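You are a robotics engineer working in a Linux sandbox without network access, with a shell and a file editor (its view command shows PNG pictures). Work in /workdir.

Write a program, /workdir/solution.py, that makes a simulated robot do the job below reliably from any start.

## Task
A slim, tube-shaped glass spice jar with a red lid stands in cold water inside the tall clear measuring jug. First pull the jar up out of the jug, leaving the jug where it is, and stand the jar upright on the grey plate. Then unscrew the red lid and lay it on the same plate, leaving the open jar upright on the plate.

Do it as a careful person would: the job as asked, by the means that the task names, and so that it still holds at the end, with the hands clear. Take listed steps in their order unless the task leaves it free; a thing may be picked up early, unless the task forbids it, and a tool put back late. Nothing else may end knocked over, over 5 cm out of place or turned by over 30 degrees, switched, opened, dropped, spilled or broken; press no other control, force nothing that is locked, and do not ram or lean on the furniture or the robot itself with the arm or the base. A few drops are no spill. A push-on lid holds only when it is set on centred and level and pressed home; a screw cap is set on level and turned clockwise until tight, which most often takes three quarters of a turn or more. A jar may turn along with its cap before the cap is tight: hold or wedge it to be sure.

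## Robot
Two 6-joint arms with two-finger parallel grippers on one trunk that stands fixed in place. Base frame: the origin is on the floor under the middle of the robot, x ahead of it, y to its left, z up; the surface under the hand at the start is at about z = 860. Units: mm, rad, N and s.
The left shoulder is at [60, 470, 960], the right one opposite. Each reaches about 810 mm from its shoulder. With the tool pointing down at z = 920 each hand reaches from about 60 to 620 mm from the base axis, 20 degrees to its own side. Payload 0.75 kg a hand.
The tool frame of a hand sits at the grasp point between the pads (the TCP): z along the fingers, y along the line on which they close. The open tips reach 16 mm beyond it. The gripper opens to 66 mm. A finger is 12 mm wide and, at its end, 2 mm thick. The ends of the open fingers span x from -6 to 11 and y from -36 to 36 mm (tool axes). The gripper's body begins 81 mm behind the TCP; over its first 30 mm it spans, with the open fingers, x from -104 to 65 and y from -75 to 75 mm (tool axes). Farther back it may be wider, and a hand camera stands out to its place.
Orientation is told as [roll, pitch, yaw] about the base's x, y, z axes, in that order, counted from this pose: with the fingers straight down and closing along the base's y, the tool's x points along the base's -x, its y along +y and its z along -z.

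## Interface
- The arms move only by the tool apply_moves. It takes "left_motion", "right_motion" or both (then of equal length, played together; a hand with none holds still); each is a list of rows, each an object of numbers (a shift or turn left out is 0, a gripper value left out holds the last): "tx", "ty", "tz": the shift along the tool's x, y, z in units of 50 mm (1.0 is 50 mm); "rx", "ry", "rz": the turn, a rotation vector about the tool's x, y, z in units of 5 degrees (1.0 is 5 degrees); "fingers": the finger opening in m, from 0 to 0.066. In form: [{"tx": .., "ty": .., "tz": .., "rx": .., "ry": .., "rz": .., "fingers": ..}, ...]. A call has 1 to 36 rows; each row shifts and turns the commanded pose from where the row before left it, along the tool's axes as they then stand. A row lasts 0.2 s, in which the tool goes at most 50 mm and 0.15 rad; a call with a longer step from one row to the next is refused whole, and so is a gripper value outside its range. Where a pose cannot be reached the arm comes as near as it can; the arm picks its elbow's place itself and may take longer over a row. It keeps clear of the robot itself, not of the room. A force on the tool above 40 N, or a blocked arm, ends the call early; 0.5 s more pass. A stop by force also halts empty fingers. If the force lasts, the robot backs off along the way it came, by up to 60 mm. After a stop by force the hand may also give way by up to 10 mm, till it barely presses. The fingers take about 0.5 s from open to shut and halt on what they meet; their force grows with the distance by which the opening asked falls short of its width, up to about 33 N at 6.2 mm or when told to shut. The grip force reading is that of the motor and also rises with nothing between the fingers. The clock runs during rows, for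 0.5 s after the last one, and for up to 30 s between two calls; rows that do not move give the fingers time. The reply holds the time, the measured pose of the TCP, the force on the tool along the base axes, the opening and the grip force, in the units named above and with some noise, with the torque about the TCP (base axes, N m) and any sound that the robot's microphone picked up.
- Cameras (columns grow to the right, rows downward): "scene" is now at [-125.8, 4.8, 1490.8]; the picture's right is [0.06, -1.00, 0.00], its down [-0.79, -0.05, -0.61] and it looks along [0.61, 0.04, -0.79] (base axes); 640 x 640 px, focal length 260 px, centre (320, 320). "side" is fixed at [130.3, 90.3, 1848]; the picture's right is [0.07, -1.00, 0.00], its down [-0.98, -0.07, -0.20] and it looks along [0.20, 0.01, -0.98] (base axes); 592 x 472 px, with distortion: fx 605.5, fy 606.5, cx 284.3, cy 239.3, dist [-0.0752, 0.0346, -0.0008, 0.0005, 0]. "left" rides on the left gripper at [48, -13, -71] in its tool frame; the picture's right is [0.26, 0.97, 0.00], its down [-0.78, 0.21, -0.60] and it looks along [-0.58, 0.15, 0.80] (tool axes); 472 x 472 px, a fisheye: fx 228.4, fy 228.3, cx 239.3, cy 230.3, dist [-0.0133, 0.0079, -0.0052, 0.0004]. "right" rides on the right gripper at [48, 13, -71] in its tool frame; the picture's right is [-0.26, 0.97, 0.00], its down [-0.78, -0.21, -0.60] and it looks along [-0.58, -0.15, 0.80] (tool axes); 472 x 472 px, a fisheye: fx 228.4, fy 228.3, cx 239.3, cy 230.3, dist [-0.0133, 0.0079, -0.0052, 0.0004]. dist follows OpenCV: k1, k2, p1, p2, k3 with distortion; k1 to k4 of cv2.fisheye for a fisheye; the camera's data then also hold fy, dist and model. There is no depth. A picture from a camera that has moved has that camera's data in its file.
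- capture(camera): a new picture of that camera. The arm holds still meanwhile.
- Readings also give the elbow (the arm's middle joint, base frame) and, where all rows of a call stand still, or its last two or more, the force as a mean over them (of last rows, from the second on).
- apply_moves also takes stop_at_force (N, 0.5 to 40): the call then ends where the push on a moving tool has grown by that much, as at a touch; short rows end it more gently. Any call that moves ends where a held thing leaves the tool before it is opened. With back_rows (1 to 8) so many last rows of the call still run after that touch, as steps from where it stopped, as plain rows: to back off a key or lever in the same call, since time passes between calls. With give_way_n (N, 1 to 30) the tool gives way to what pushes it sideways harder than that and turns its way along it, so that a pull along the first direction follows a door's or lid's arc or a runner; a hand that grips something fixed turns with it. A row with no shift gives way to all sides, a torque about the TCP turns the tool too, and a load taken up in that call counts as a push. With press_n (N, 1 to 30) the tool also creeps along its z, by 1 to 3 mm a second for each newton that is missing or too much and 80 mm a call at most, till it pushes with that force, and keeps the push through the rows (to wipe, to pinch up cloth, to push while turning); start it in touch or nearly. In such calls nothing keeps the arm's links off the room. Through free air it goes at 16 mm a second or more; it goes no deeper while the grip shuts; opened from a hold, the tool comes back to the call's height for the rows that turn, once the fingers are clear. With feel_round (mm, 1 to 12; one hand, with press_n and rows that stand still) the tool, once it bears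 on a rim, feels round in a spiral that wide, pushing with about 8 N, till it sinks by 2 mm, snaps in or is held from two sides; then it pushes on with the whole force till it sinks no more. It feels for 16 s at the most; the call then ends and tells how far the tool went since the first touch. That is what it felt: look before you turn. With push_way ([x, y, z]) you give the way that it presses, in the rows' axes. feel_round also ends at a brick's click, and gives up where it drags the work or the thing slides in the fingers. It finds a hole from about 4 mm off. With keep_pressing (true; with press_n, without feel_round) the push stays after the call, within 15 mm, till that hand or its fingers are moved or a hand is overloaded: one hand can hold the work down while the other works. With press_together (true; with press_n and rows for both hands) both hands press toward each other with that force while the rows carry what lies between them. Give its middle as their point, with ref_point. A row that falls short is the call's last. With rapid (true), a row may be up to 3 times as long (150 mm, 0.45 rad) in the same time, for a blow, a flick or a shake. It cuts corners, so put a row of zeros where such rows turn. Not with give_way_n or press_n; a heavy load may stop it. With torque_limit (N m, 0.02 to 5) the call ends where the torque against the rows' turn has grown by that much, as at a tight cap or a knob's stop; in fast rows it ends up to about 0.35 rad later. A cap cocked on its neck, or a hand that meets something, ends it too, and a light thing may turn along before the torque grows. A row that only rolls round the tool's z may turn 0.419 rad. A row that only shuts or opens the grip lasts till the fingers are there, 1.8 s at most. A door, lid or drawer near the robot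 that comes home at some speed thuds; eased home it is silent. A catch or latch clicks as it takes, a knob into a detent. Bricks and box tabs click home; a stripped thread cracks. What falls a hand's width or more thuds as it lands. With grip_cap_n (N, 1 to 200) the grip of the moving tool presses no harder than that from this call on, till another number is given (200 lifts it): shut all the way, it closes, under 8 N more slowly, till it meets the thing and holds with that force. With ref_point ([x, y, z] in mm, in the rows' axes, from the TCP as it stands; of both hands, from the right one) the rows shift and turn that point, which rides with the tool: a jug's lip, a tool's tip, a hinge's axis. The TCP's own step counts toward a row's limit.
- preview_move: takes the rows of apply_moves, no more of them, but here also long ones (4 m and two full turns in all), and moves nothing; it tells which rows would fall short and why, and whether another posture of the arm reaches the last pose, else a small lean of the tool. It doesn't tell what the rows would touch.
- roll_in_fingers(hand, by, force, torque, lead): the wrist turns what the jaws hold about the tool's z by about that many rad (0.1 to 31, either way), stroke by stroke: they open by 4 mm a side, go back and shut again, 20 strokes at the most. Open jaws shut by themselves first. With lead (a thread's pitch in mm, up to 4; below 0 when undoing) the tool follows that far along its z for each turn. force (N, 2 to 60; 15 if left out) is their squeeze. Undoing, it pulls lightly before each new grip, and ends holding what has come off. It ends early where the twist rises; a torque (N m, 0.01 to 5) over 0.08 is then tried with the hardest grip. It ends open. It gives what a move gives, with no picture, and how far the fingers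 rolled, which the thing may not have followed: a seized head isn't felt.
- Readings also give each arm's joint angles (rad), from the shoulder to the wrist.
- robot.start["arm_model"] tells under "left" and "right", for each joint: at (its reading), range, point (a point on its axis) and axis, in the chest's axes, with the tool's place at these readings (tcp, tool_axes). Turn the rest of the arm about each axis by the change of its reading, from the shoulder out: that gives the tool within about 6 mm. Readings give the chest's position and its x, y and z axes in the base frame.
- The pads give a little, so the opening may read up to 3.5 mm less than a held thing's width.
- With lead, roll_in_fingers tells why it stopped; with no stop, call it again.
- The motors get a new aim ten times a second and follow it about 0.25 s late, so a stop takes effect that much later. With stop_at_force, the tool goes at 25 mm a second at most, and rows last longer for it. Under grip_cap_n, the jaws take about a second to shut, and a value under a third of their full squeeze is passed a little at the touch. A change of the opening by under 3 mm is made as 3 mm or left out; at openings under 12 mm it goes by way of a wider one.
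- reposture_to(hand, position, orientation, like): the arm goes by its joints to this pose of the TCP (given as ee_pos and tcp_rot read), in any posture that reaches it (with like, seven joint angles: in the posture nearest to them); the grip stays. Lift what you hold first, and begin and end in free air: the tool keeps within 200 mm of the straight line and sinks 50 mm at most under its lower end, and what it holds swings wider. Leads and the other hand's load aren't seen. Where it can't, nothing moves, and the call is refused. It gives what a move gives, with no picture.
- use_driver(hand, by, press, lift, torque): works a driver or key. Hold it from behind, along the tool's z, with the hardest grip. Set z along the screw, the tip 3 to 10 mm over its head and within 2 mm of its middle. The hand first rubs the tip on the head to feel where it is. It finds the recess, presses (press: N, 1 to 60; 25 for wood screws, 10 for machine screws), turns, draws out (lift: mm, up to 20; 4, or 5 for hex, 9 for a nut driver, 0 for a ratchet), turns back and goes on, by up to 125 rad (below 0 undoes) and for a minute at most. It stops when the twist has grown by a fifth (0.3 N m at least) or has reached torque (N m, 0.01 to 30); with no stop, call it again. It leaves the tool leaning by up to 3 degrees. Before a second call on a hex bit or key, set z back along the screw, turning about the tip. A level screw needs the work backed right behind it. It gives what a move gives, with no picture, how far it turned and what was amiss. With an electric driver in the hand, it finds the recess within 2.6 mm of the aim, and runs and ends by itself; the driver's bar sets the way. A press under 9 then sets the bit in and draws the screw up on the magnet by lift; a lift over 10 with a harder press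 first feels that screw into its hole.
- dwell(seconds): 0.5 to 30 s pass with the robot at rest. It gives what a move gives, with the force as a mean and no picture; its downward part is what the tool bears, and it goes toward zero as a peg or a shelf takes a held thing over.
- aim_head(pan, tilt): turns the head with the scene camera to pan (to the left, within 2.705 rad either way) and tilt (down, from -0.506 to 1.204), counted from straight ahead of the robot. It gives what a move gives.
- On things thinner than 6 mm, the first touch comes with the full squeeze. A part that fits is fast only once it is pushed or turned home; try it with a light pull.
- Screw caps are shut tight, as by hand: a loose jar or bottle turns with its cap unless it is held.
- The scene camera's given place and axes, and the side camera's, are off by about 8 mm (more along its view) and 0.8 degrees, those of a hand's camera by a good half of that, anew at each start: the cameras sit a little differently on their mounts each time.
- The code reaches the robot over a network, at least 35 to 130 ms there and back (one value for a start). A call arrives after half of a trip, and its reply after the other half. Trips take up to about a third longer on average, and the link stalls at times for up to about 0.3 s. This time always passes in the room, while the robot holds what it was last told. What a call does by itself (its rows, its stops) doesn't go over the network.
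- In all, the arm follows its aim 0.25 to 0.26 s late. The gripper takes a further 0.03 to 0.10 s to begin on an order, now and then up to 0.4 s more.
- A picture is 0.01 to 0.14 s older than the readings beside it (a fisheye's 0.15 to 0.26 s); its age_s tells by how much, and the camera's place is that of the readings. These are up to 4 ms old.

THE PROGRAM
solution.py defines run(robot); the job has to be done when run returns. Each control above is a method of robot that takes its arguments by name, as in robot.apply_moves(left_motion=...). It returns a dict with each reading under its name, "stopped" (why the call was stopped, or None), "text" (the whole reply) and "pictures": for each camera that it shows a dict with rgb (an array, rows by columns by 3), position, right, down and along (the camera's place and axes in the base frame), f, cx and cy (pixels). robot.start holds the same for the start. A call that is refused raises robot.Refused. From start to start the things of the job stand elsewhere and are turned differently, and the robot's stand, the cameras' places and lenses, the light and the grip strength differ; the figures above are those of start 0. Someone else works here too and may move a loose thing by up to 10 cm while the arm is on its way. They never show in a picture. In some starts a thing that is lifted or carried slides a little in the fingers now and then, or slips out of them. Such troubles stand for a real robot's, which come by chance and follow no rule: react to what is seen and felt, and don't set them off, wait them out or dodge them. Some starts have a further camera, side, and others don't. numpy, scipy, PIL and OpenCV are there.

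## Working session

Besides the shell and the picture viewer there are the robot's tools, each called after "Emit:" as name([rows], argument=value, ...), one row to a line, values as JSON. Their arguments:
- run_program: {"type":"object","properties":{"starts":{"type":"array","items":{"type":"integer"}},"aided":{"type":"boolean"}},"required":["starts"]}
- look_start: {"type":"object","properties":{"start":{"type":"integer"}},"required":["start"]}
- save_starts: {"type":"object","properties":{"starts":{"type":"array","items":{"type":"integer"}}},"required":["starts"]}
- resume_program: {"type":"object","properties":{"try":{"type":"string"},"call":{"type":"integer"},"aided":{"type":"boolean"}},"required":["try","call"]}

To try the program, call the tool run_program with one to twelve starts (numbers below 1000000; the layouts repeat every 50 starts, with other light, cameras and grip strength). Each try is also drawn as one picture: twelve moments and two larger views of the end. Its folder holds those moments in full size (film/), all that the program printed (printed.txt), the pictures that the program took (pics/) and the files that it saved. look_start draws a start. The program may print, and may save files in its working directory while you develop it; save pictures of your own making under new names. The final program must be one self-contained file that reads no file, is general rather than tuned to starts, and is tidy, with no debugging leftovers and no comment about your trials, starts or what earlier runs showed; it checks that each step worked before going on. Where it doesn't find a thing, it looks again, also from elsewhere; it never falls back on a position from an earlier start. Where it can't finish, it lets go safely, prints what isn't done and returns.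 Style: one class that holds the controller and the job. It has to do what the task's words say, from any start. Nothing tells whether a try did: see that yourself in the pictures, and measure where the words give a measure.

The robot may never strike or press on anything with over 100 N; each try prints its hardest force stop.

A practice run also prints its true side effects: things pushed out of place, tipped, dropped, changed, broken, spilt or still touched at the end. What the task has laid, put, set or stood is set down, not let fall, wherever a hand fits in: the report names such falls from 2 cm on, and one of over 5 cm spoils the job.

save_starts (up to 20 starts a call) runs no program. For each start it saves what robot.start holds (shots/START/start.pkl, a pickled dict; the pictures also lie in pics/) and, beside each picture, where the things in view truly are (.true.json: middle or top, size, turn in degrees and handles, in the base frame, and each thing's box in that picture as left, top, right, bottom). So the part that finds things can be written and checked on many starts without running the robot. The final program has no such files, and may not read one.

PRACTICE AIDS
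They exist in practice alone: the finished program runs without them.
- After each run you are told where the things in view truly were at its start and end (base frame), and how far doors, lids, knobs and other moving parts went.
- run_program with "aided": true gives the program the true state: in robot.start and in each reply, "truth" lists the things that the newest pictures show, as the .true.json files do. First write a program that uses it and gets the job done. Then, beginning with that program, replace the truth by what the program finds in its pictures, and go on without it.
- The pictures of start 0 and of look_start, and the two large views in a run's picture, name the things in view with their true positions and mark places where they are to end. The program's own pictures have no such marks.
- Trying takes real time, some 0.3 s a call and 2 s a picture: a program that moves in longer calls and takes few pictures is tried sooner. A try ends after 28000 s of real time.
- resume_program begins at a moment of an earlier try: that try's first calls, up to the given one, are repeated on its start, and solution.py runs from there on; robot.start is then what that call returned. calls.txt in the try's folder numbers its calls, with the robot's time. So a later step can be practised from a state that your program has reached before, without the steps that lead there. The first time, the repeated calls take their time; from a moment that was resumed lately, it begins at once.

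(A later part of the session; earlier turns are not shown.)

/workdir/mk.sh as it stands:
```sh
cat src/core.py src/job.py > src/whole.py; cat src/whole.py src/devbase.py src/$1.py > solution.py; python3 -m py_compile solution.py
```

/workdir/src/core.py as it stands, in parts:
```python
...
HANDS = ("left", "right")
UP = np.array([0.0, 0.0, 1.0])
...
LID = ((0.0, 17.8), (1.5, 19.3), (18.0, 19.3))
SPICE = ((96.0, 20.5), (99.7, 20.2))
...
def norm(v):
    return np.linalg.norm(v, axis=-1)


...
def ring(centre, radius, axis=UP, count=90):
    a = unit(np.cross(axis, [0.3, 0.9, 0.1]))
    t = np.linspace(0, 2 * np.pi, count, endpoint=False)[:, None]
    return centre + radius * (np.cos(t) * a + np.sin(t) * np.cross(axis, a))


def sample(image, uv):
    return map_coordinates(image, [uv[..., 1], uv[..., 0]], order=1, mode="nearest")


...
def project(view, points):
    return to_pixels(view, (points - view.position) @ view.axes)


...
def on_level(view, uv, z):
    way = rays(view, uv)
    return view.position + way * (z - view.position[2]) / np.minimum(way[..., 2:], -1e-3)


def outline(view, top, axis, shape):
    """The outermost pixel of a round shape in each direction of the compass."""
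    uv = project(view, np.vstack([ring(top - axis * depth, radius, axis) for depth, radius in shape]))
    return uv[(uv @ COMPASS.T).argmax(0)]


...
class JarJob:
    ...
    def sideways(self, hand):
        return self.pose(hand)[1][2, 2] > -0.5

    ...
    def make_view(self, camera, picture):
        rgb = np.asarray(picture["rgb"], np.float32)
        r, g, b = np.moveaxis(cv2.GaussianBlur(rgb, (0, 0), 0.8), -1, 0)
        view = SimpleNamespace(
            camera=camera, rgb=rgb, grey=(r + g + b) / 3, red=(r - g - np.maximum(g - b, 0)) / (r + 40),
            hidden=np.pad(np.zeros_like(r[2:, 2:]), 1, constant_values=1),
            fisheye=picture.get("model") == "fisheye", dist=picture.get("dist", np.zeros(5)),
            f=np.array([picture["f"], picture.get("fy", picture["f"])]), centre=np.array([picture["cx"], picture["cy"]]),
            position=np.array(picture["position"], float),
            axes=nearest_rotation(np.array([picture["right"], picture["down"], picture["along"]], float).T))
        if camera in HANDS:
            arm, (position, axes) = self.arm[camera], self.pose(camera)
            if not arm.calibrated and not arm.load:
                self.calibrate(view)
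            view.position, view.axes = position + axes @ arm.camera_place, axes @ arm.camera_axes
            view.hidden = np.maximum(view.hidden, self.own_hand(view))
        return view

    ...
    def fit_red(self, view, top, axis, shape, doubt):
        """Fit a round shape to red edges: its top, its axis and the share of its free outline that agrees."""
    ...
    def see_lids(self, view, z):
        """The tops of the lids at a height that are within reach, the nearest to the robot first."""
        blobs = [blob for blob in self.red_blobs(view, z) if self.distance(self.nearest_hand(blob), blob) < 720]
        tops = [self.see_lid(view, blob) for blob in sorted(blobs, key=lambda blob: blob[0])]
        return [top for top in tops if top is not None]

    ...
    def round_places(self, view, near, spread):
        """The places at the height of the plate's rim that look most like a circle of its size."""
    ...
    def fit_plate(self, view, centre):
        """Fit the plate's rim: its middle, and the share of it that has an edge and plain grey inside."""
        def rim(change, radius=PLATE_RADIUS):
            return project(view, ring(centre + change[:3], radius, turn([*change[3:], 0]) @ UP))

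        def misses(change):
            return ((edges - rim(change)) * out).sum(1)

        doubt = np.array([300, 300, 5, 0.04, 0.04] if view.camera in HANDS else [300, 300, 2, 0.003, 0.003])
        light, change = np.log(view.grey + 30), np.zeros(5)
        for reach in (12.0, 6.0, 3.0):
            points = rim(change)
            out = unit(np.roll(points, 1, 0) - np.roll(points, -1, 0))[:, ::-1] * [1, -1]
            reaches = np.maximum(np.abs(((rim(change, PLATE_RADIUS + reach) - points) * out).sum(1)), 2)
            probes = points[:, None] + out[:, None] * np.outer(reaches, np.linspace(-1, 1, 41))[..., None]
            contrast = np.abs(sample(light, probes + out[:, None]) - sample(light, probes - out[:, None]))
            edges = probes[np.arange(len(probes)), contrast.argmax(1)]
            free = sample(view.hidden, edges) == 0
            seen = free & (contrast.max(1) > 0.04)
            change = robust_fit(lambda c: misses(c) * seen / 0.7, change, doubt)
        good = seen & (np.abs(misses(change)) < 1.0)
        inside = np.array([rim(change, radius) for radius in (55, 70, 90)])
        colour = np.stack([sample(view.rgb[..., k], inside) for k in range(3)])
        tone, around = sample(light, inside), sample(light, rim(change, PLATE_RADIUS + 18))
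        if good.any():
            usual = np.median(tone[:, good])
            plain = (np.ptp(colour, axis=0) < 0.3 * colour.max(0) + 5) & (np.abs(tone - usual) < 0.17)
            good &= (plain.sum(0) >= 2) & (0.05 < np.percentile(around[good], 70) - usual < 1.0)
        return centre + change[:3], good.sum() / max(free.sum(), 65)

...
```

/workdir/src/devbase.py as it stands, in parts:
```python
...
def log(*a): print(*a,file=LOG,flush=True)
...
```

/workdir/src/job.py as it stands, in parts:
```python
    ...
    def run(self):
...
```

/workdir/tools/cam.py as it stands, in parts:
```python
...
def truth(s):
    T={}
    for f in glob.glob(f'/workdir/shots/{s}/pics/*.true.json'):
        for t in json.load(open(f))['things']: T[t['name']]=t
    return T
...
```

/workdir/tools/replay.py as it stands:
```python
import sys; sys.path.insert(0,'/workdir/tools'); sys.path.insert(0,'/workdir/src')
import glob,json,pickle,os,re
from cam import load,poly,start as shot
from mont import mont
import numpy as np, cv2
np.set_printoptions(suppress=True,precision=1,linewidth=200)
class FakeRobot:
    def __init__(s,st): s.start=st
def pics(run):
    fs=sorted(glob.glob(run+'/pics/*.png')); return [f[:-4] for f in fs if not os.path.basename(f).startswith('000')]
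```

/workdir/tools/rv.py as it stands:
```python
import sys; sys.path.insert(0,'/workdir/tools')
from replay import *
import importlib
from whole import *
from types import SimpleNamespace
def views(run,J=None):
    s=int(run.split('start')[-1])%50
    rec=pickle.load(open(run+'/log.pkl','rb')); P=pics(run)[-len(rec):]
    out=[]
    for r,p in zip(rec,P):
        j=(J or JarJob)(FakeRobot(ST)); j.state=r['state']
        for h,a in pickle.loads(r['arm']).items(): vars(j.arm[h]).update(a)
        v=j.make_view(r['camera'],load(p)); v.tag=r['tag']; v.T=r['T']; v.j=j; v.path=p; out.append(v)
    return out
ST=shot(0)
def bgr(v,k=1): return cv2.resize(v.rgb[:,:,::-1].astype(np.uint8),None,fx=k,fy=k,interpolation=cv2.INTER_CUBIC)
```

```bash
cd /workdir; for s in 2 9 39; do echo "--- $s"; sed -n '/MARK lay_lid/,$p' runs/013_start$s/log.txt | cut -c1-200 | head -14; done; echo; sed -n '/MARK unscrew/,/MARK stand_open/p' runs/013_start21/log.txt | cut -c1-250
```

```text
--- 2
== MARK lay_lid call 91 t 161.3
  look #27 left lid [ 197   61 1075] t2 y-88 | jar [200  65 999] t1 y117
     red left [ 197.5   57.5 1084.4] [ 0.5 -2. ] -> [ 196.4   57.9 1084.3] [ 0.5 -2. ] 0.95
   settle l [ 377.6   96.4 1053.1] [-0.2  0.8  0.6] lead [ 0.5  0.3 -4.7]
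  look #28 left lid [ 377   99 1042] t1 y-66 | jar [200  65 999] t1 y117
     plate left None [0.26, 0.0, 0.0, 0.0] true [456.0, 9.0, 870.0]
UNFINISHED lay_lid Unfinished('the plate is not where it was') follow_plate < place_from_above < lay_lid < f
== MARK lay_lid_again call 96 t 172.5
   settle l [ 377.6   96.4 1053.1] [ 1.8 -0.7  2.1] lead [-1.3  0.9 -6.8]
  look #29 left lid [ 380   98 1044] t1 y-66 | jar [200  64 999] t1 y117
     plate left None [0.28, 0.0, 0.0, 0.0] true [456.0, 9.0, 870.0]
UNFINISHED lay_lid Unfinished('the plate is not where it was') follow_plate < place_from_above < lay_lid < f
== MARK lay_lid_again call 99 t 176.9
   settle l [ 377.6   96.4 1053.1] [-1.   1.7 -2.6] lead [-0.3 -0.8 -4.2]
--- 9
== MARK lay_lid call 96 t 175.8
  look #27 right lid [ 203  -58 1073] t5 y51 | jar [202 -64 996] t3 y-122
     red right [ 198.9  -61.2 1083.3] [0.5 1.9] -> [ 199.3  -60.8 1085. ] [0.5 1.9] 0.78
   settle r [ 383.1 -102.5 1050.8] [-0.   0.4 -0.3] lead [ 1.1 -2.1  1.7]
  look #28 right lid [ 386 -100 1037] t4 y28 | jar [202 -64 996] t3 y-122
     plate right None [0.23, 0.0, 0.06, 0.0] true [455.0, -33.0, 870.0]
UNFINISHED lay_lid Unfinished('the plate is not where it was') follow_plate < place_from_above < lay_lid < f
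== MARK lay_lid_again call 101 t 187.3
   settle r [ 383.1 -102.5 1050.8] [-0.9  0.  -0. ] lead [ 2.1 -2.1  1.7]
  look #29 right lid [ 385 -100 1038] t4 y28 | jar [202 -64 996] t3 y-122
     plate right None [0.23, 0.0, 0.0, 0.0] true [455.0, -33.0, 870.0]
UNFINISHED lay_lid Unfinished('the plate is not where it was') follow_plate < place_from_above < lay_lid < f
== MARK lay_lid_again call 104 t 191.5
   settle r [ 383.1 -102.5 1050.8] [-0.4  0.6 -0.4] lead [ 2.5 -2.8  2.1]
--- 39
== MARK lay_lid call 96 t 174.8
  look #27 right lid [ 193  -49 1056] t1 y43 | jar [187 -52 984] t2 y-116
     red right [ 201.1  -62.2 1065.6] [0.9 2.5] -> [ 202.1  -62.4 1066.9] [0.9 2.5] 0.93
   settle r [ 340.2 -379.  1049.5] [2.1 0.9 5.2] lead [-0.9 -2.3 -4.2]
  look #28 right lid [ 341 -372 1043] t3 y-10 | jar [187 -52 984] t2 y-116
     plate right [ 388.3 -361.8  862. ] [0.49, 0.02, 0.0, 0.0] true [402.0, -346.0, 870.0]
   settle r [ 359.2 -371.4  909.7] [-0.1 -1.  -2.6] [ 0.6 -0.7  0.6] lead [-1.4 -0.5 -2.2]
  look #29 right lid [ 359 -367  899] t3 y-11 | jar [187 -52 984] t2 y-116
     plate right None [0.0, 0.0, 0.0, 0.0] true [402.0, -346.0, 870.0]
UNFINISHED lay_lid Unfinished('the plate is not where it was') follow_plate < place_from_above < lay_lid < f
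== MARK lay_lid_again call 104 t 193.6
   settle r [ 337.4 -378.6 1046.7] [ 0.   3.5 -0.3] lead [-1.4 -4.  -1.9]
  look #30 right lid [ 336 -369 1035] t3 y-10 | jar [187 -52 984] t2 y-116
     plate right [ 390.3 -360.6  862.7] [0.46, 0.0, 0.03, 0.0] true [402.0, -346.0, 870.0]

== MARK unscrew call 53 t 85.4
   settle r [ 344.1 -216.3 1037.3] [ 0.7 -0.6  1.2] lead [-0.4 -0.7 -0.3]
  look #16 right lid [ 339 -222  961] t0 y-178 | jar [ 339 -222  916] t0 y-178
     red right [ 341.9 -219.6  969.3] [0. 0.] -> [ 341.5 -218.9  967.8] [ 0. -0.] 0.85
   settle r [ 344.1 -216.5  993.8] [-0.9  0.  -0.9] lead [ 0.6 -0.8  0.5]
  look #17 right lid [ 339 -222  961] t0 y-178 | jar [ 339 -222  916] t0 y-178
     red right [ 339.  -217.9  966.9] [0. 0.] -> [ 339.7 -219.4  969.1] [ 0. -0.] 0.77
   settle r [ 342.4 -217.   989.1] [ 0.3  0.6 -0.3] lead [ 0.2 -1.3  0.8]
  look #18 right lid [ 339 -222  961] t0 y-178 | jar [ 339 -222  916] t0 y-178
     red right [ 339.7 -219.4  969.1] [0. 0.] -> [ 339.8 -219.1  968.6] [0. 0.] 0.77
   settle r [ 342.5 -216.7  972.6] [ 0.1 -0.3  0.4] lead [ 0.1 -1.1  0.5]
  look #19 right lid [ 339 -222  961] t0 y-178 | jar [ 339 -222  916] t0 y-178
     red right [ 339.  -219.5  968.1] [0. 0.] -> [ 339.3 -219.2  968.7] [ 0. -0.] 0.72
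   grip right 99.0 [ 342.4 -217.3  972.6] z [ -0.1  -0.1 -57.3] F [-5.0, -3.0, 3.0] T [0.15, -0.29, -0.01] op 38.2 33.0 q [0.73, 0.105, 0.0, 1.737, 0.0, 1.306, -0.003]
   settle r [ 342.4 -217.3 1139.9] [-0.2  0.4 -2.2] lead [ 0.3 -1.5  2.7]
  look #20 right lid [ 341 -224 1125] t1 y-178 | jar [ 340 -223 1081] t1 y-178
     red right [ 337.6 -219.6 1132.8] [ 0.1 -0. ] -> [ 338.5 -219.1 1130.8] [ 0.1 -0. ] 0.40
UNFINISHED unscrew Unfinished('the lid is not seen in the right hand') check_lid < pick_up < hold_jar < unscrew < f
== MARK unscrew_again call 69 t 107.4
   settle r [ 199.7  -56.4 1063.9] [-0.1 -0.1 -0.5] lead [ 0.4 -1.4  3.2]
  look #21 right lid [ 203  -67 1053] t2 y-115 | jar [ 202  -67 1008] t2 y-115
     red right [ 200.9  -61.  1059. ] [-0.1  0.1] -> [ 200.9  -60.8 1061.1] [-0.1  0.1] 0.65
   settle l [179.3  21.1 994.1] [ 0.8  3.9 -6.3] [-1.  -0.3  0.2] lead [ 0.1 -3.5  6. ]
  look #22 left lid [ 203  -68 1051] t2 y-115 | jar [ 202  -68 1006] t2 y-115
     red left [ 229.   -53.6 1053.6] [ 1.9 -1.9] -> [ 237.6  -58.7 1054.7] [ 4.6 -2.3] 0.88
   settle l [218.5 -13.3 989.8] [ 0.   0.4 -1.1] lead [ 0.1 -3.9  7.1]
  look #23 left lid [ 203  -68 1051] t2 y-115 | jar [ 202  -68 1006] t2 y-115
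     red left [ 234.8  -58.7 1056.2] [ 4.7 -1.6] -> [ 236.5  -60.2 1056.4] [ 5.5 -1.3] 0.82
   settle l [229.8 -58.6 987.3] [-0.3 -0.4 -1.3] lead [ 0.4 -3.6  8.4]
   grip left 128.8 [228.2 -60.  986. ] z [ 16.9 -54.6  -4.7] F [-4.4, 10.9, 1.2] T [-0.53, -0.07, 0.1] op 40.1 33.3 q [1.26, 0.335, 0.0, 2.066, -0.014, -0.749, 0.098]
   before right 128.8 [ 201.3  -57.3 1060.1] z [  0.1  -1.  -57.3] F [-2.1, -4.8, -2.7] T [0.31, -0.12, -0.05] op 38.2 33.4 q [1.244, 0.283, 0.0, 1.194, -0.007, 1.682, -0.585]
   let go right 130.0 [ 201.3  -57.3 1060. ] z [  0.1  -1.  -57.3] F [0.9, 2.5, 2.8] T [-0.25, 0.03, 0.01] op 56.2 0.1 q [1.244, 0.283, 0.0, 1.194, -0.007, 1.682, -0.585]
   settle r [ 201.7  -58.  1067.8] [0.  0.3 0.8] lead [ 0.4 -1.7  2.3]
  look #24 right lid [ 205  -68 1050] t2 y-115 | jar [ 203  -68 1005] t2 y-115
     red right [ 202.6  -62.5 1057.4] [-0.1  0.9] -> [ 202.8  -61.4 1056.3] [-0.1  0.9] 0.68
   settle r [ 202.8  -61.1 1076.3] [0.8 0.4 0.4] lead [-0.4 -2.   2. ]
  look #25 right lid [ 205  -69 1049] t2 y-115 | jar [ 204  -69 1005] t2 y-115
     red right [ 203.2  -59.6 1055.4] [-0.1  0.9] -> [ 202.7  -61.4 1055.6] [-0.   0.9] 0.88
   settle r [ 202.7  -61.3 1058.6] [-1.  -1.2 -0.5] lead [ 0.6 -0.9  2.4]
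  look #26 right lid [ 205  -69 1049] t2 y-115 | jar [ 204  -69 1004] t2 y-115
     red right [ 201.9  -60.4 1055. ] [-0.1  0.9] -> [ 202.4  -61.8 1054.9] [-0.   0.9] 0.70
   grip right 145.2 [ 202.1  -62.9 1057.7] z [ -0.2  -1.  -57.3] F [-3.0, -2.4, 1.0] T [0.29, -0.14, -0.02] op 37.2 33.3 q [1.236, 0.264, 0.0, 1.229, -0.002, 1.667, 2.751]
== MARK lay_lid call 92 t 157.6
  look #27 right lid [ 207  -67 1076] t3 y43 | jar [ 203  -68 1001] t2 y-112
     red right [ 204.8  -59.5 1082.4] [1.2 2. ] -> [ 203.8  -59.9 1082.6] [1.2 2. ] 0.97
   settle r [ 294.7 -260.3 1051.3] [1.1 1.5 2.7] lead [-0.6 -2.4 -0.3]
  look #28 right lid [ 295 -263 1043] t1 y14 | jar [ 203  -68 1001] t3 y-112
     plate right [ 331.7 -223.2  867. ] [0.64, 0.0, 0.0, 0.0] true [328.0, -228.0, 870.0]
   settle r [ 308.9 -243.8  915.1] [-0.1  0.8 -0.4] lead [-0.5 -3.2  0.1]
  look #29 right lid [ 308 -247  904] t1 y13 | jar [ 203  -68 1001] t3 y-112
     plate right [ 328.4 -223.6  867.3] [0.74, 0.0, 0.11, 0.0] true [328.0, -228.0, 870.0]
   settle r [ 305.6 -244.3  915.3] [-0.7 -0.7  0.1] lead [ 0.2 -2.5 -0. ]
   STOP 101 stopped in row 3 (right hand): the force on the tool passed its limit at 46 N (the readings are from after the stop); the commanded pose is now the measured one
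UNFINISHED lay_lid Unfinished('stopped in row 3 (right hand): the force on the tool passed its limit at 46 N (the readings are from after the stop); the commanded pose is now the measured one') play < play < move < set_down < place_from_above < lay_l
== MARK lay_lid_again call 102 t 179.1
   settle r [ 288.7 -259.9 1052.3] [-0.2  0.7  4.5] lead [ 0.2 -0.7 -4.5]
  look #30 right lid [ 288 -264 1046] t1 y14 | jar [ 204  -68 1000] t2 y-112
     plate right [ 332.  -222.6  866.7] [0.61, 0.0, 0.0, 0.0] true [328.0, -228.0, 870.0]
   settle r [ 309.1 -243.2  914.8] [1.6 0.8 0.5] lead [-1.4 -1.5 -5. ]
  look #31 right lid [ 310 -247  904] t1 y13 | jar [ 204  -68 1000] t2 y-112
     plate right [ 328.6 -223.4  867.1] [0.77, 0.0, 0.08, 0.0] true [328.0, -228.0, 870.0]
   settle r [ 305.9 -244.1  915.2] [ 0.6  0.8 -0.7] lead [-2.  -2.3 -4.3]
   before right 192.2 [ 306.8 -244.   886.5] z [  0.3  -0.3 -57.3] F [0.3, 1.1, 8.5] T [0.18, -0.4, -0.02] op 37.2 33.2 q [0.745, 0.087, 0.0, 2.075, -0.009, 0.979, 0.012]
   let go right 193.5 [ 306.1 -244.4  885.4] z [  0.2  -0.3 -57.3] F [0.2, -0.3, 4.5] T [0.01, -0.02, 0.01] op 66.0 0.0 q [0.745, 0.089, 0.0, 2.077, -0.009, 0.979, 0.005]
   settle r [ 312.9 -237.9 1077. ] [-1.8 -2.1  1.5] lead [-0.2 -0.2 -5.8]
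  look #32 right lid [ 306 -248  875] t0 y13 | jar [203 -68 999] t2 y-112
     plate right [ 334.7 -223.6  866.5] [0.94, 0.0, 0.0, 0.0] true [328.0, -228.0, 870.0]
     red right [176.   -2.4 882.5] [0. 0.] -> [175.2   1.  882.6] [-0. -0.] 0.42
     red right [ 311.9 -245.4  884.3] [0. 0.] -> [ 312.4 -245.   883.8] [-0. -0.] 0.98
== MARK stand_open_jar call 113 t 198.9
```

```bash
cd /workdir && cat > /tmp/a.py <<'E'
import sys; sys.path.insert(0,'/workdir/tools')
from rv import *
ims=[]
for s in (2,9,39):
    V=[v for v in views(f'runs/013_start{s}') if v.tag=='lay_lid']
    ims.append(bgr(V[-1]))
V=views('runs/013_start21')
k=[i for i,v in enumerate(V) if v.tag=='unscrew'][-1]
ims+= [bgr(V[k-1]),bgr(V[k]),bgr(V[k+1])]
cv2.imwrite('out/m.png',np.vstack([np.hstack(ims[:3]),np.hstack(ims[3:])]))
E
python3 /tmp/a.py
```

```text
(no output)
```

View /workdir/out/m.png

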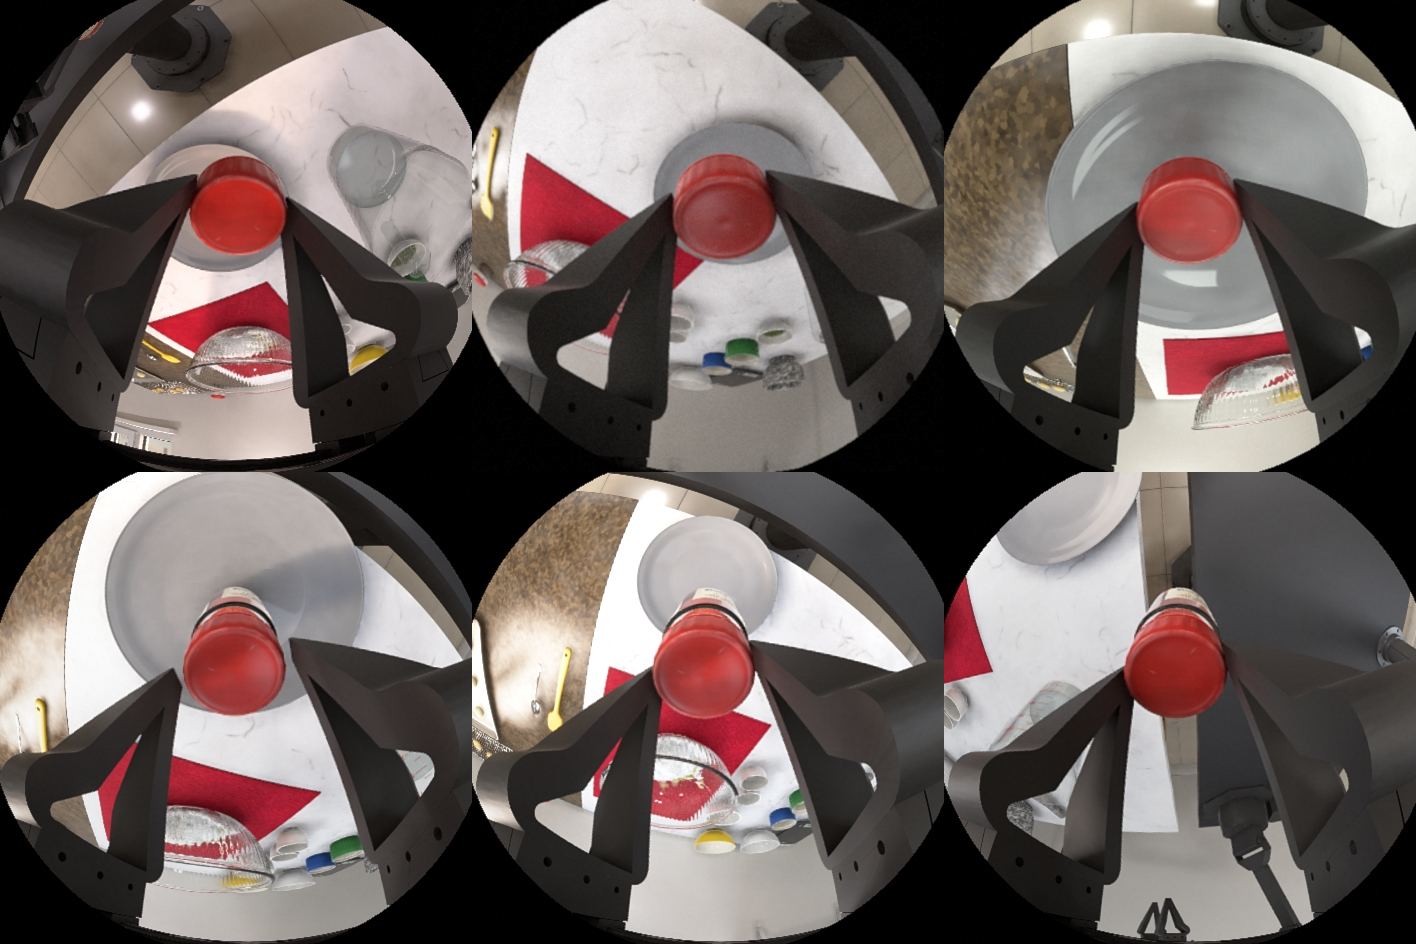

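```bash
cd /workdir && cat > /tmp/a.py <<'E'
import sys; sys.path.insert(0,'/workdir/tools')
from rv import *
V=[v for v in views('runs/013_start39') if v.tag=='lay_lid']
v=V[-1]; j=v.j
near=np.array([388.3,-361.8,862.])
P=j.round_places(v,near,140); print(P)
for c in list(P[:2])+[np.array([390,-355,880.])]:
    print(j.fit_plate(v,c))
c=j.fit_plate(v,P[0])[0]
light=np.log(v.grey+30)
for r in (55,70,90,100,118): print(r,np.round(sample(light,project(v,ring(c,r)))[::4],2).round(2).tolist())
E
python3 /tmp/a.py
cat > /tmp/b.py <<'E'
import sys; sys.path.insert(0,'/workdir/tools')
from rv import *
for s in (7,2,39,21,23,26,9,5):
    V=views(f'runs/013_start{s}')
    for cam in ('left','right','scene'):
        L=[];M=[]
        for v in V:
            if v.camera!=cam: continue
            rgb=cv2.GaussianBlur(v.rgb,(0,0),0.8)
            m=(v.red>0.3).astype(np.uint8); m=cv2.erode(m,np.ones((5,5)))>0
            c=np.array(v.T['lid']['centre'],float)
            lid=np.zeros(m.shape,np.uint8); cv2.fillConvexPoly(lid,outline(v,c+UP*9,UP,LID).astype(np.int32),1)
            far=cv2.dilate(lid,np.ones((81,81) if cam!='scene' else (31,31)))==0
            yy,xx=np.nonzero(m&far)
            if len(yy):
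                p=on_level(v,np.c_[xx,yy][::7],862); ok=(p[:,0]>520)&(p[:,0]<1100)&(abs(p[:,1]+150)<250)
                M.append(rgb[yy[::7][ok],xx[::7][ok]])
            if v.tag=='stand_jar' and v.j.arm.get(cam) and v.j.arm[cam].load is None or cam=='scene' or v.tag=='unscrew': L.append(rgb[m&(lid>0)])
        if not M: continue
        L=np.vstack(L);M=np.vstack(M)
        f=lambda c:np.percentile((c[:,2]-c[:,1])/(c[:,0]+40),[5,50,95]).round(2).tolist() if len(c) else None
        g=lambda c:np.percentile((c[:,0]-c[:,1])/(c[:,0]+40),[5,50,95]).round(2).tolist() if len(c) else None
        print(s,cam,'lid',np.median(L,0) if len(L) else None,[round(x,2) for x in f(L) or []],[round(x,2) for x in g(L) or []],'mat',np.median(M,0),[round(x,2) for x in f(M)],[round(x,2) for x in g(M)])
E
python3 /tmp/b.py
```

```text
[[ 400.3 -349.8  880. ]
 [ 442.3 -379.8  880. ]
 [ 451.3 -307.8  880. ]
 [ 316.3 -325.8  880. ]]
(array([ 399.6, -351.5,  880.6]), np.float64(0.0))
(array([ 444.2, -382.6,  875.6]), np.float64(0.0))
(array([ 388. , -350.2,  874.2]), np.float64(0.38461538461538464))
55 [5.25, 5.210000038146973, 4.730000019073486, 4.659999847412109, 4.760000228881836, 3.940000057220459, 4.119999885559082, 3.8399999141693115, 4.260000228881836, 5.21999979019165, 5.199999809265137, 5.199999809265137, 5.210000038146973, 5.210000038146973, 5.210000038146973, 5.190000057220459, 4.539999961853027, 4.130000114440918, 4.389999866485596, 4.320000171661377, 4.349999904632568, 4.389999866485596, 5.210000038146973]
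70 [5.269999980926514, 5.190000057220459, 4.960000038146973, 5.019999980926514, 5.119999885559082, 5.150000095367432, 4.420000076293945, 4.150000095367432, 3.9200000762939453, 4.28000020980835, 5.269999980926514, 5.289999961853027, 5.199999809265137, 5.230000019073486, 5.230000019073486, 5.210000038146973, 4.159999847412109, 4.409999847412109, 4.349999904632568, 4.28000020980835, 4.340000152587891, 5.179999828338623, 5.260000228881836]
90 [5.199999809265137, 5.099999904632568, 4.980000019073486, 5.119999885559082, 5.239999771118164, 5.130000114440918, 5.179999828338623, 4.300000190734863, 4.179999828338623, 4.25, 4.320000171661377, 5.610000133514404, 5.610000133514404, 5.599999904632568, 5.610000133514404, 5.590000152587891, 4.170000076293945, 4.369999885559082, 4.269999980926514, 4.300000190734863, 5.21999979019165, 5.239999771118164, 5.239999771118164]
100 [5.449999809265137, 5.300000190734863, 5.230000019073486, 5.239999771118164, 4.989999771118164, 5.099999904632568, 5.170000076293945, 5.340000152587891, 4.199999809265137, 4.269999980926514, 4.300000190734863, 5.610000133514404, 5.300000190734863, 5.099999904632568, 5.519999980926514, 5.5, 4.170000076293945, 4.349999904632568, 4.230000019073486, 4.329999923706055, 5.559999942779541, 5.53000020980835, 5.480000019073486]
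118 [4.949999809265137, 4.46999979019165, 5.210000038146973, 5.559999942779541, 4.690000057220459, 4.78000020980835, 5.039999961853027, 5.309999942779541, 4.179999828338623, 4.210000038146973, 4.130000114440918, 5.610000133514404, 4.880000114440918, 4.860000133514404, 4.800000190734863, 4.550000190734863, 4.170000076293945, 4.340000152587891, 4.329999923706055, 5.420000076293945, 5.590000152587891, 5.610000133514404, 5.610000133514404]
7 left lid [106.3  45.5  44.5] [-0.01, -0.01, 0.01] [0.36, 0.42, 0.46] mat [136.5  34.6  48. ] [0.02, 0.06, 0.08] [0.39, 0.57, 0.62]
7 right lid [148.1  57.1  55.8] [-0.03, -0.01, 0.03] [0.34, 0.47, 0.61] mat [155.6  34.7  53. ] [0.05, 0.08, 0.11] [0.51, 0.61, 0.66]
7 scene lid [171.5  60.5  57.6] [-0.03, -0.01, -0.01] [0.37, 0.51, 0.55] mat [167.8  45.2  58.4] [0.04, 0.06, 0.09] [0.51, 0.61, 0.65]
2 left lid [124.5  45.7  43.2] [-0.03, -0.02, -0.01] [0.38, 0.49, 0.59] mat [158.7  31.   46.1] [0.03, 0.07, 0.08] [0.46, 0.64, 0.7]
2 right lid [111.4  36.2  33.3] [-0.03, -0.02, -0.01] [0.39, 0.45, 0.52] mat [151.4  43.3  54. ] [0.04, 0.06, 0.06] [0.53, 0.56, 0.58]
2 scene lid [137.4  49.   46.1] [-0.02, -0.02, -0.01] [0.42, 0.5, 0.56] mat [159.1  35.1  51.6] [0.03, 0.08, 0.09] [0.47, 0.63, 0.67]
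39 left lid [113.7  49.5  45.7] [-0.03, -0.02, -0.02] [0.36, 0.43, 0.5] mat [140.8  53.7  58.9] [0.01, 0.03, 0.08] [0.38, 0.47, 0.64]
39 right lid [178.4  68.9  63.8] [-0.03, -0.02, -0.02] [0.42, 0.5, 0.55] mat [184.8  42.8  59.6] [0.03, 0.07, 0.09] [0.53, 0.63, 0.66]
39 scene lid [199.1  89.9  89.4] [-0.02, -0.01, 0.01] [0.38, 0.46, 0.52] mat [184.9  43.2  61.7] [0.04, 0.08, 0.09] [0.5, 0.63, 0.65]
21 left lid [165.3  73.2  70. ] [-0.03, -0.02, -0.0] [0.38, 0.46, 0.52] mat [188.9  75.7  83.1] [0.01, 0.03, 0.08] [0.39, 0.48, 0.65]
21 right lid [171.4  64.8  63.8] [-0.03, -0.01, 0.01] [0.41, 0.51, 0.57] mat [169.   33.6  53.1] [0.05, 0.08, 0.1] [0.51, 0.64, 0.67]
21 scene lid [186.8  78.8  77.6] [-0.03, -0.02, -0.0] [0.4, 0.47, 0.52] mat [181.   43.9  60.1] [0.03, 0.07, 0.09] [0.49, 0.63, 0.66]
23 left lid [122.9  52.9  50.9] [-0.02, -0.01, -0.01] [0.37, 0.44, 0.49] mat [143.2  54.6  60.2] [0.02, 0.04, 0.08] [0.38, 0.48, 0.63]
23 right lid [143.3  52.8  48.1] [-0.04, -0.03, -0.01] [0.39, 0.5, 0.57] mat [172.7  37.7  51.6] [0.03, 0.06, 0.09] [0.53, 0.63, 0.68]
23 scene lid [165.5  60.4  56.1] [-0.03, -0.02, -0.01] [0.43, 0.51, 0.55] mat [154.9  26.4  44.3] [0.08, 0.09, 0.1] [0.62, 0.65, 0.68]
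26 left lid [122.1  47.9  45. ] [-0.03, -0.02, -0.0] [0.37, 0.46, 0.55] mat [151.8  35.3  48.6] [0.03, 0.07, 0.09] [0.46, 0.61, 0.65]
26 right lid [154.9  70.1  68.2] [-0.02, -0.01, 0.01] [0.37, 0.43, 0.51] mat [168.2  47.4  60. ] [0.06, 0.06, 0.06] [0.57, 0.58, 0.59]
26 scene lid [173.4  63.   59.9] [-0.02, -0.01, -0.0] [0.42, 0.52, 0.55] mat [169.7  41.5  59.9] [0.05, 0.09, 0.1] [0.49, 0.62, 0.64]
9 left lid [112.1  47.7  45.5] [-0.02, -0.01, -0.0] [0.37, 0.43, 0.47] mat [134.4  40.1  51.1] [0.01, 0.05, 0.08] [0.37, 0.55, 0.62]
9 right lid [147.7  51.8  48.6] [-0.03, -0.02, -0.0] [0.39, 0.51, 0.57] mat [166.8  35.5  51.8] [0.04, 0.08, 0.09] [0.51, 0.63, 0.67]
9 scene lid [168.4  68.6  64.9] [-0.03, -0.02, 0.07] [0.42, 0.49, 0.64] mat [170.2  40.4  55.4] [0.02, 0.07, 0.08] [0.49, 0.63, 0.65]
5 left lid [119.2  55.3  52.4] [-0.03, -0.02, -0.01] [0.35, 0.41, 0.46] mat [141.   39.7  54.7] [0.01, 0.07, 0.08] [0.38, 0.59, 0.64]
5 right lid [202.9  70.6  62.8] [-0.05, -0.04, -0.02] [0.43, 0.54, 0.62] mat [199.3  42.   61.3] [0.02, 0.07, 0.09] [0.5, 0.65, 0.68]
5 scene lid [203.9  80.1  74.7] [-0.03, -0.02, 0.07] [0.41, 0.52, 0.65] mat [186.9  38.4  55.9] [0.01, 0.07, 0.08] [0.49, 0.64, 0.66]
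```

```bash
cd /workdir && cat > tools/reg.py <<'E'
import sys; sys.path.insert(0,'/workdir/tools')
from rv import *
import re,glob
from multiprocessing import Pool
def nums(s): return np.array([float(x) for x in re.findall(r'-?\d+\.?\d*(?:e-?\d+)?',s)])
def red_calls(run):
    out=[];k=None
    for l in open(run+'/log.txt'):
        m=re.match(r'\s+look #(\d+)',l)
        if m: k=int(m.group(1))
        m=re.match(r'\s+red (\w+) (\[.*?\]) (\[.*?\]) -> (\[.*?\]) (\[.*?\]) (.*)',l)
        if m:
            a=np.radians(nums(m.group(3))); out.append((k,nums(m.group(2)),np.r_[a,np.sqrt(1-a@a)],nums(m.group(4)),float(m.group(6))))
    return out
E
cat > /tmp/a.py <<'E'
import sys; sys.path.insert(0,'/workdir/tools')
from reg import *
def one(run):
    V=views(run); res=[]
    for k,top,axis,got,share in red_calls(run):
        v=V[k]; j=v.j
        side=v.camera in HANDS and j.sideways(v.camera)
        r,g,b=np.moveaxis(cv2.GaussianBlur(v.rgb,(0,0),0.8),-1,0)
        row=[]
        for K in (0,4,8):
            v.red=(r-g-np.maximum(g-b,0)-K*np.maximum(b-g,0))/(r+40)
            if K: v.red=np.maximum(v.red,0)
            d=8 if norm(top-v.position)<165 else .5
            t,a,s=j.fit_red(v,top,axis,LID+SPICE,[8,8,8,.05,.05]) if side else j.fit_red(v,top,axis,LID,[20,20,d,.001,.001])
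            row.append((s,t))
        res.append((run[-7:],k,v.camera,side,row))
    return res
with Pool(8) as p: R=sum(p.map(one,sorted(glob.glob('runs/013_*'))),[])
for side in (0,1):
  S=np.array([[x[0] for x in r[4]] for r in R if r[3]==side]); print(len(S),np.percentile(S,[2,10,50],axis=0).round(2).tolist())
  D=np.array([[x[1]-r[4][0][1] for x in r[4][1:]] for r in R if r[3]==side]); print('shift',np.median(D,0).round(2).tolist(),np.percentile(norm(D),[50,90],axis=0).round(2).tolist())
for r in R:
    s=[x[0] for x in r[4]]
    if min(s)<0.62: print(r[:4],np.round(s,2).tolist(),*[x[1] for x in r[4]])
E
nproc; time python3 /tmp/a.py
```

```text
2
191 [[0.0, 0.0, 0.0], [0.55, 0.53, 0.63], [0.86, 0.87, 0.87]]
shift [[0.0, 0.0, 0.0], [0.0, 0.0, 0.0]] [[0.04, 0.06], [0.62, 0.8]]
37 [[0.47, 0.47, 0.47], [0.72, 0.75, 0.78], [0.92, 0.92, 0.9]]
shift [[0.0, -0.01, 0.0], [0.0, 0.0, 0.0]] [[0.08, 0.08], [0.63, 0.82]]
('_start2', 2, 'left', np.False_) [0.0, 0.0, 0.0] [ 560.2 -115.5  967.2] [ 560.2 -115.5  967.2] [ 560.2 -115.5  967.2]
('start21', 20, 'right', np.False_) [0.31, 0.53, 0.63] [ 338.4 -219.1 1131. ] [ 339.7 -219.3 1133.3] [ 339.5 -220.2 1135.2]
('start21', 32, 'right', np.False_) [0.42, 0.42, 0.4] [175.2   1.  882.6] [175.2   0.9 882.6] [175.2   1.  882.6]
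('start21', 33, 'right', np.False_) [0.35, 0.35, 0.35] [ 346.4 -238.7  885.1] [ 346.4 -238.7  885.1] [ 346.3 -238.6  885. ]
('start21', 33, 'right', np.False_) [0.0, 0.0, 0.0] [ 584.2 -296.3  884.4] [ 584.2 -296.3  884.4] [ 584.2 -296.3  884.4]
('start23', 30, 'right', np.False_) [0.6, 0.52, 0.52] [147.8  -9.4 881. ] [147.7  -9.7 881. ] [147.7  -9.7 881. ]
('start23', 31, 'right', np.False_) [0.0, 0.0, 0.0] [ 632.  -225.5  885.2] [ 632.  -225.5  885.2] [ 632.  -225.5  885.2]
('start23', 32, 'right', np.False_) [0.0, 0.0, 0.0] [ 624.1 -191.7  887.2] [ 624.1 -191.7  887.2] [ 624.1 -191.7  887.2]
('start26', 27, 'left', np.False_) [0.5, 0.45, 0.5] [388.7  59.8 880.6] [388.4  59.3 880.6] [388.5  59.5 880.6]
('start26', 27, 'left', np.False_) [0.33, 0.43, 0.62] [541.  -74.2 880.7] [537.4 -68.9 880.7] [538.5 -70.5 880.6]
('start26', 27, 'left', np.False_) [0.4, 0.6, 0.48] [600.9  -2.7 881.8] [599.2  -2.7 881.8] [604.   -8.1 881.8]
('start26', 27, 'left', np.False_) [0.47, 0.47, 0.5] [ 600.  -108.5  876.5] [ 600.1 -109.6  876.4] [ 600.1 -109.3  876.4]
('start26', 28, 'left', np.False_) [0.48, 0.52, 0.5] [536.1 -74.5 883. ] [536.  -73.6 883. ] [535.5 -73.1 883.2]
('start26', 28, 'left', np.False_) [0.48, 0.45, 0.7] [ 565.5 -125.3  892.8] [ 564.8 -122.5  893. ] [ 564.9 -122.4  893.4]
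('start26', 28, 'left', np.False_) [0.3, 0.39, 0.36] [573.1 -64.6 891.7] [571.8 -62.5 891.7] [574.9 -69.  891.6]
('start39', 20, 'right', np.False_) [0.57, 0.69, 0.84] [ 396.8 -348.4 1135.5] [ 396.7 -348.4 1135.8] [ 396.7 -348.5 1136.2]
('start39', 22, 'left', np.True_) [0.48, 0.48, 0.48] [ 198.7  -59.  1050.5] [ 199.1  -59.8 1051.2] [ 199.1  -59.8 1051.2]
('start39', 23, 'left', np.True_) [0.45, 0.45, 0.45] [ 195.5  -51.3 1051.4] [ 195.8  -52.4 1054. ] [ 195.8  -52.4 1054. ]
('start39', 33, 'right', np.False_) [0.3, 0.3, 0.3] [ 379.7 -369.4  885.5] [ 379.6 -369.3  885.5] [ 379.6 -369.3  885.5]
('start39', 34, 'right', np.False_) [0.35, 0.42, 0.4] [ 558.2 -337.9  891.6] [ 559.4 -337.4  891.6] [ 560.6 -337.   891.7]
('_start5', 31, 'right', np.False_) [0.55, 0.53, 0.6] [ 584.5 -268.6  887.2] [ 584.5 -268.6  887.2] [ 584.2 -268.7  887.2]
('_start5', 32, 'right', np.False_) [0.42, 0.42, 0.45] [ 582.8 -198.5  889.7] [ 583.  -198.4  889.8] [ 583.1 -197.8  889.8]
('_start7', 2, 'left', np.False_) [0.0, 0.0, 0.0] [ 500.6 -115.2  966.9] [ 500.6 -115.2  966.9] [ 500.6 -115.2  966.9]
('_start9', 7, 'left', np.False_) [0.61, 0.66, 0.9] [ 393.5  155.4 1133.3] [ 392.7  155.7 1135.4] [ 392.2  155.8 1136.5]
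('_start9', 15, 'right', np.False_) [0.0, 0.0, 0.0] [ 695.6 -169.9  975.2] [ 695.6 -169.9  975.2] [ 695.6 -169.9  975.2]
real	0m32.190s
user	1m1.582s
sys	0m1.714s
```

```bash
cd /workdir && python3 - <<'E'
def edit(path,pairs):
    s=open(path).read()
    for a,b in pairs:
        assert s.count(a)==1,(s.count(a),a)
        s=s.replace(a,b)
    open(path,'w').write(s)
edit('src/core.py',[
('''        view = SimpleNamespace(
            camera=camera, rgb=rgb, grey=(r + g + b) / 3, red=(r - g - np.maximum(g - b, 0)) / (r + 40),
''','''        orange, crimson = np.maximum(g - b, 0), np.maximum(b - g, 0)
        view = SimpleNamespace(
            camera=camera, rgb=rgb, grey=(r + g + b) / 3, red=np.maximum(r - g - orange - 8 * crimson, 0) / (r + 40),
'''),
('np.percentile(around[good], 70)','np.percentile(around[good], 85)'),
])
E
cp tools/../src/job.py /tmp/job_bak.py; sh mk.sh full
cat > /tmp/a.py <<'E'
import sys; sys.path.insert(0,'/workdir/tools')
from reg import *
from cam import truth
def one(s):
    st=shot(s); j=JarJob(FakeRobot(st)); T=truth(s); T={t['name']:t for t in T} if isinstance(T,list) else T
    out=[]
    for cam in j.fixed_cameras:
        v=j.make_view(cam,st['pictures'][cam])
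        L=j.see_lids(v,967.); lid=np.array(T['lid']['centre'])
        fits=[j.fit_plate(v,c) for c in j.round_places(v,np.array([430,0,0.]),480)]
        pl=np.array(T['side plate']['centre'])
        tr=[f[1] for f in fits if norm((f[0]-pl)[:2])<50]; fa=[f[1] for f in fits if norm((f[0]-pl)[:2])>=50]
        out.append(f"{cam} lids {[int(norm((l-lid)[:2])) for l in L]} plate {max(tr,default=0):.2f} / {max(fa,default=0):.2f}".ljust(52))
    return str(s)+' '+' '.join(out)
with Pool(2) as p: print('\n'.join(p.map(one,range(40))))
V=views('runs/013_start39'); ims=[]
for k,top,axis,got,share in red_calls('runs/013_start39'):
    if k in(22,23):
        v=V[k]; t,a,s=v.j.fit_red(v,top,axis,LID+SPICE,[8,8,8,.05,.05]); im=bgr(v,2); print(t,a*57,s)
        for p in outline(v,t,a,LID+SPICE): cv2.circle(im,tuple((p*2+.5).astype(int)),1,(0,255,0),-1)
        ims.append(im[:,150:800])
cv2.imwrite('out/m.png',np.hstack(ims))
E
python3 /tmp/a.py; grep -A12 'look #21' runs/013_start39/log.txt | cut -c1-220
```

```text
0 scene lids [7] plate 0.93 / 0.00                     side lids [6] plate 0.93 / 0.00                     
1 scene lids [6] plate 0.74 / 0.27                     side lids [] plate 0.93 / 0.22                      
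2 scene lids [21] plate 0.93 / 0.00                    side lids [4] plate 0.92 / 0.21                     
3 scene lids [16] plate 0.72 / 0.29                    side lids [4] plate 1.00 / 0.18                     
4 scene lids [6] plate 0.78 / 0.00                     side lids [4] plate 0.31 / 0.13                     
5 scene lids [380] plate 0.46 / 0.00                   side lids [12] plate 0.81 / 0.03                    
6 scene lids [6] plate 0.49 / 0.17                     side lids [9] plate 0.87 / 0.05                     
7 scene lids [8] plate 0.77 / 0.22                     side lids [5] plate 0.84 / 0.19                     
8 scene lids [4] plate 0.86 / 0.14                     side lids [9] plate 0.84 / 0.21                     
9 scene lids [10] plate 0.73 / 0.19                    side lids [5] plate 0.87 / 0.00                     
10 scene lids [41] plate 0.80 / 0.27                    side lids [2] plate 0.94 / 0.00                     
11 scene lids [15] plate 0.89 / 0.09                    side lids [10] plate 0.54 / 0.06                    
12 scene lids [14] plate 0.48 / 0.14                    side lids [13] plate 0.84 / 0.00                    
13 scene lids [24, 441] plate 0.72 / 0.27               side lids [13] plate 0.92 / 0.17                    
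14 scene lids [20] plate 0.89 / 0.29                    side lids [14] plate 0.94 / 0.00                    
15 scene lids [14] plate 0.67 / 0.43                    side lids [] plate 0.84 / 0.00                      
16 scene lids [1] plate 0.79 / 0.08                     side lids [11] plate 0.93 / 0.23                    
17 scene lids [6] plate 0.70 / 0.00                     side lids [13] plate 0.79 / 0.00                    
18 scene lids [17] plate 0.84 / 0.21                    side lids [1] plate 0.86 / 0.14                     
19 scene lids [5] plate 0.79 / 0.00                     side lids [2] plate 0.64 / 0.23                     
20 scene lids [23] plate 0.82 / 0.14                    side lids [10] plate 0.94 / 0.00                    
21 scene lids [28] plate 0.90 / 0.20                    side lids [] plate 0.47 / 0.12                      
22 scene lids [] plate 0.78 / 0.00                      side lids [] plate 0.59 / 0.07                      
23 scene lids [6] plate 0.90 / 0.16                     side lids [3] plate 0.11 / 0.00                     
24 scene lids [2] plate 0.76 / 0.04                     side lids [] plate 0.84 / 0.21                      
25 scene lids [23] plate 0.58 / 0.29                    side lids [7] plate 0.99 / 0.14                     
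26 scene lids [7] plate 0.82 / 0.00                     side lids [9] plate 0.93 / 0.00                     
27 scene lids [14] plate 0.86 / 0.00                    side lids [7] plate 0.67 / 0.00                     
28 scene lids [16] plate 0.79 / 0.01                    side lids [4] plate 0.84 / 0.26                     
29 scene lids [26] plate 0.47 / 0.28                    side lids [3] plate 0.97 / 0.14                     
30 scene lids [15] plate 0.90 / 0.00                    side lids [4] plate 0.81 / 0.08                     
31 scene lids [] plate 0.73 / 0.02                      side lids [18] plate 0.80 / 0.00                    
32 scene lids [9] plate 0.73 / 0.24                     side lids [8] plate 0.99 / 0.00                     
33 scene lids [11] plate 0.79 / 0.17                    side lids [8] plate 0.92 / 0.26                     
34 scene lids [3] plate 0.81 / 0.08                     side lids [5] plate 0.91 / 0.34                     
35 scene lids [11, 440] plate 0.87 / 0.27               side lids [8] plate 0.86 / 0.16                     
36 scene lids [8] plate 0.83 / 0.12                     side lids [11] plate 0.59 / 0.00                    
37 scene lids [16] plate 0.72 / 0.12                    side lids [14] plate 0.93 / 0.44                    
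38 scene lids [9] plate 0.63 / 0.22                     side lids [6] plate 0.93 / 0.00                     
39 scene lids [8] plate 0.81 / 0.38                     side lids [6] plate 0.44 / 0.00                     
[ 199.1  -59.8 1051.2] [ 1.  0. 57.] 0.48333333333333334
[ 195.8  -52.4 1054. ] [-1.5  8.9 56.3] 0.45
  look #21 right lid [ 189  -46 1048] t2 y-115 | jar [ 190  -46 1003] t2 y-115
     red right [ 198.5  -61.9 1057.9] [-0.1  0.2] -> [ 198.4  -59.9 1057.8] [-0.1  0.2] 0.90
   settle l [177.   22.  990.6] [ 1.3  4.7 -4.9] [-2.5  0.1 -0.2] lead [ 1.3 -4.8  5.1]
  look #22 left lid [ 191  -48 1033] t3 y-116 | jar [192 -50 989] t2 y-116
     red left [ 199.1  -62.1 1054.4] [-0.7 -1.2] -> [ 198.2  -58.1 1049.9] [-0.7  0.4] 0.47
   settle l [187.6 -15.2 981.4] [ 2.4 -0.  -1.2] [ 0.  -0.8 -0.7] lead [-1.2 -3.9  7.1]
  look #23 left lid [ 191  -48 1034] t2 y-116 | jar [192 -50 990] t2 y-116
     red left [ 196.2  -54.1 1054.3] [-2.7  2.2] -> [ 195.5  -51.3 1051.4] [0.1 5.7] 0.45
   settle l [195.4 -58.3 982.3] [-0.8 -1.5  0.5] lead [-0.4 -2.4  6.6]
   grip left 143.4 [196.3 -59.7 982.3] z [ 14.5 -55.3   3.6] F [-2.4, 14.1, 6.6] T [0.46, -0.07, 0.17] op 37.2 32.8 q [1.323, 0.4, 0.0, 2.115, 0.01, -1.007, 0.009]
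   before right 143.4 [ 198.   -57.8 1049.2] z [ -0.5  -2.4 -57.2] F [0.4, 2.4, -1.9] T [0.08, 0.2, -0.09] op 38.2 33.6 q [1.25, 0.293, 0.0, 1.215, -0.005, 1.676, -0.572]
   let go right 144.6 [ 198.5  -57.1 1049.5] z [ -0.5  -2.1 -57.3] F [2.1, 8.1, 1.8] T [-0.36, 0.05, -0.07] op 56.2 0.0 q [1.25, 0.293, 0.0, 1.215, -0.003, 1.672, -0.578]
   settle r [ 197.9  -56.9 1055. ] [ 0.1 -0.3  0.5] lead [ 1.6 -1.7  1.5]
```

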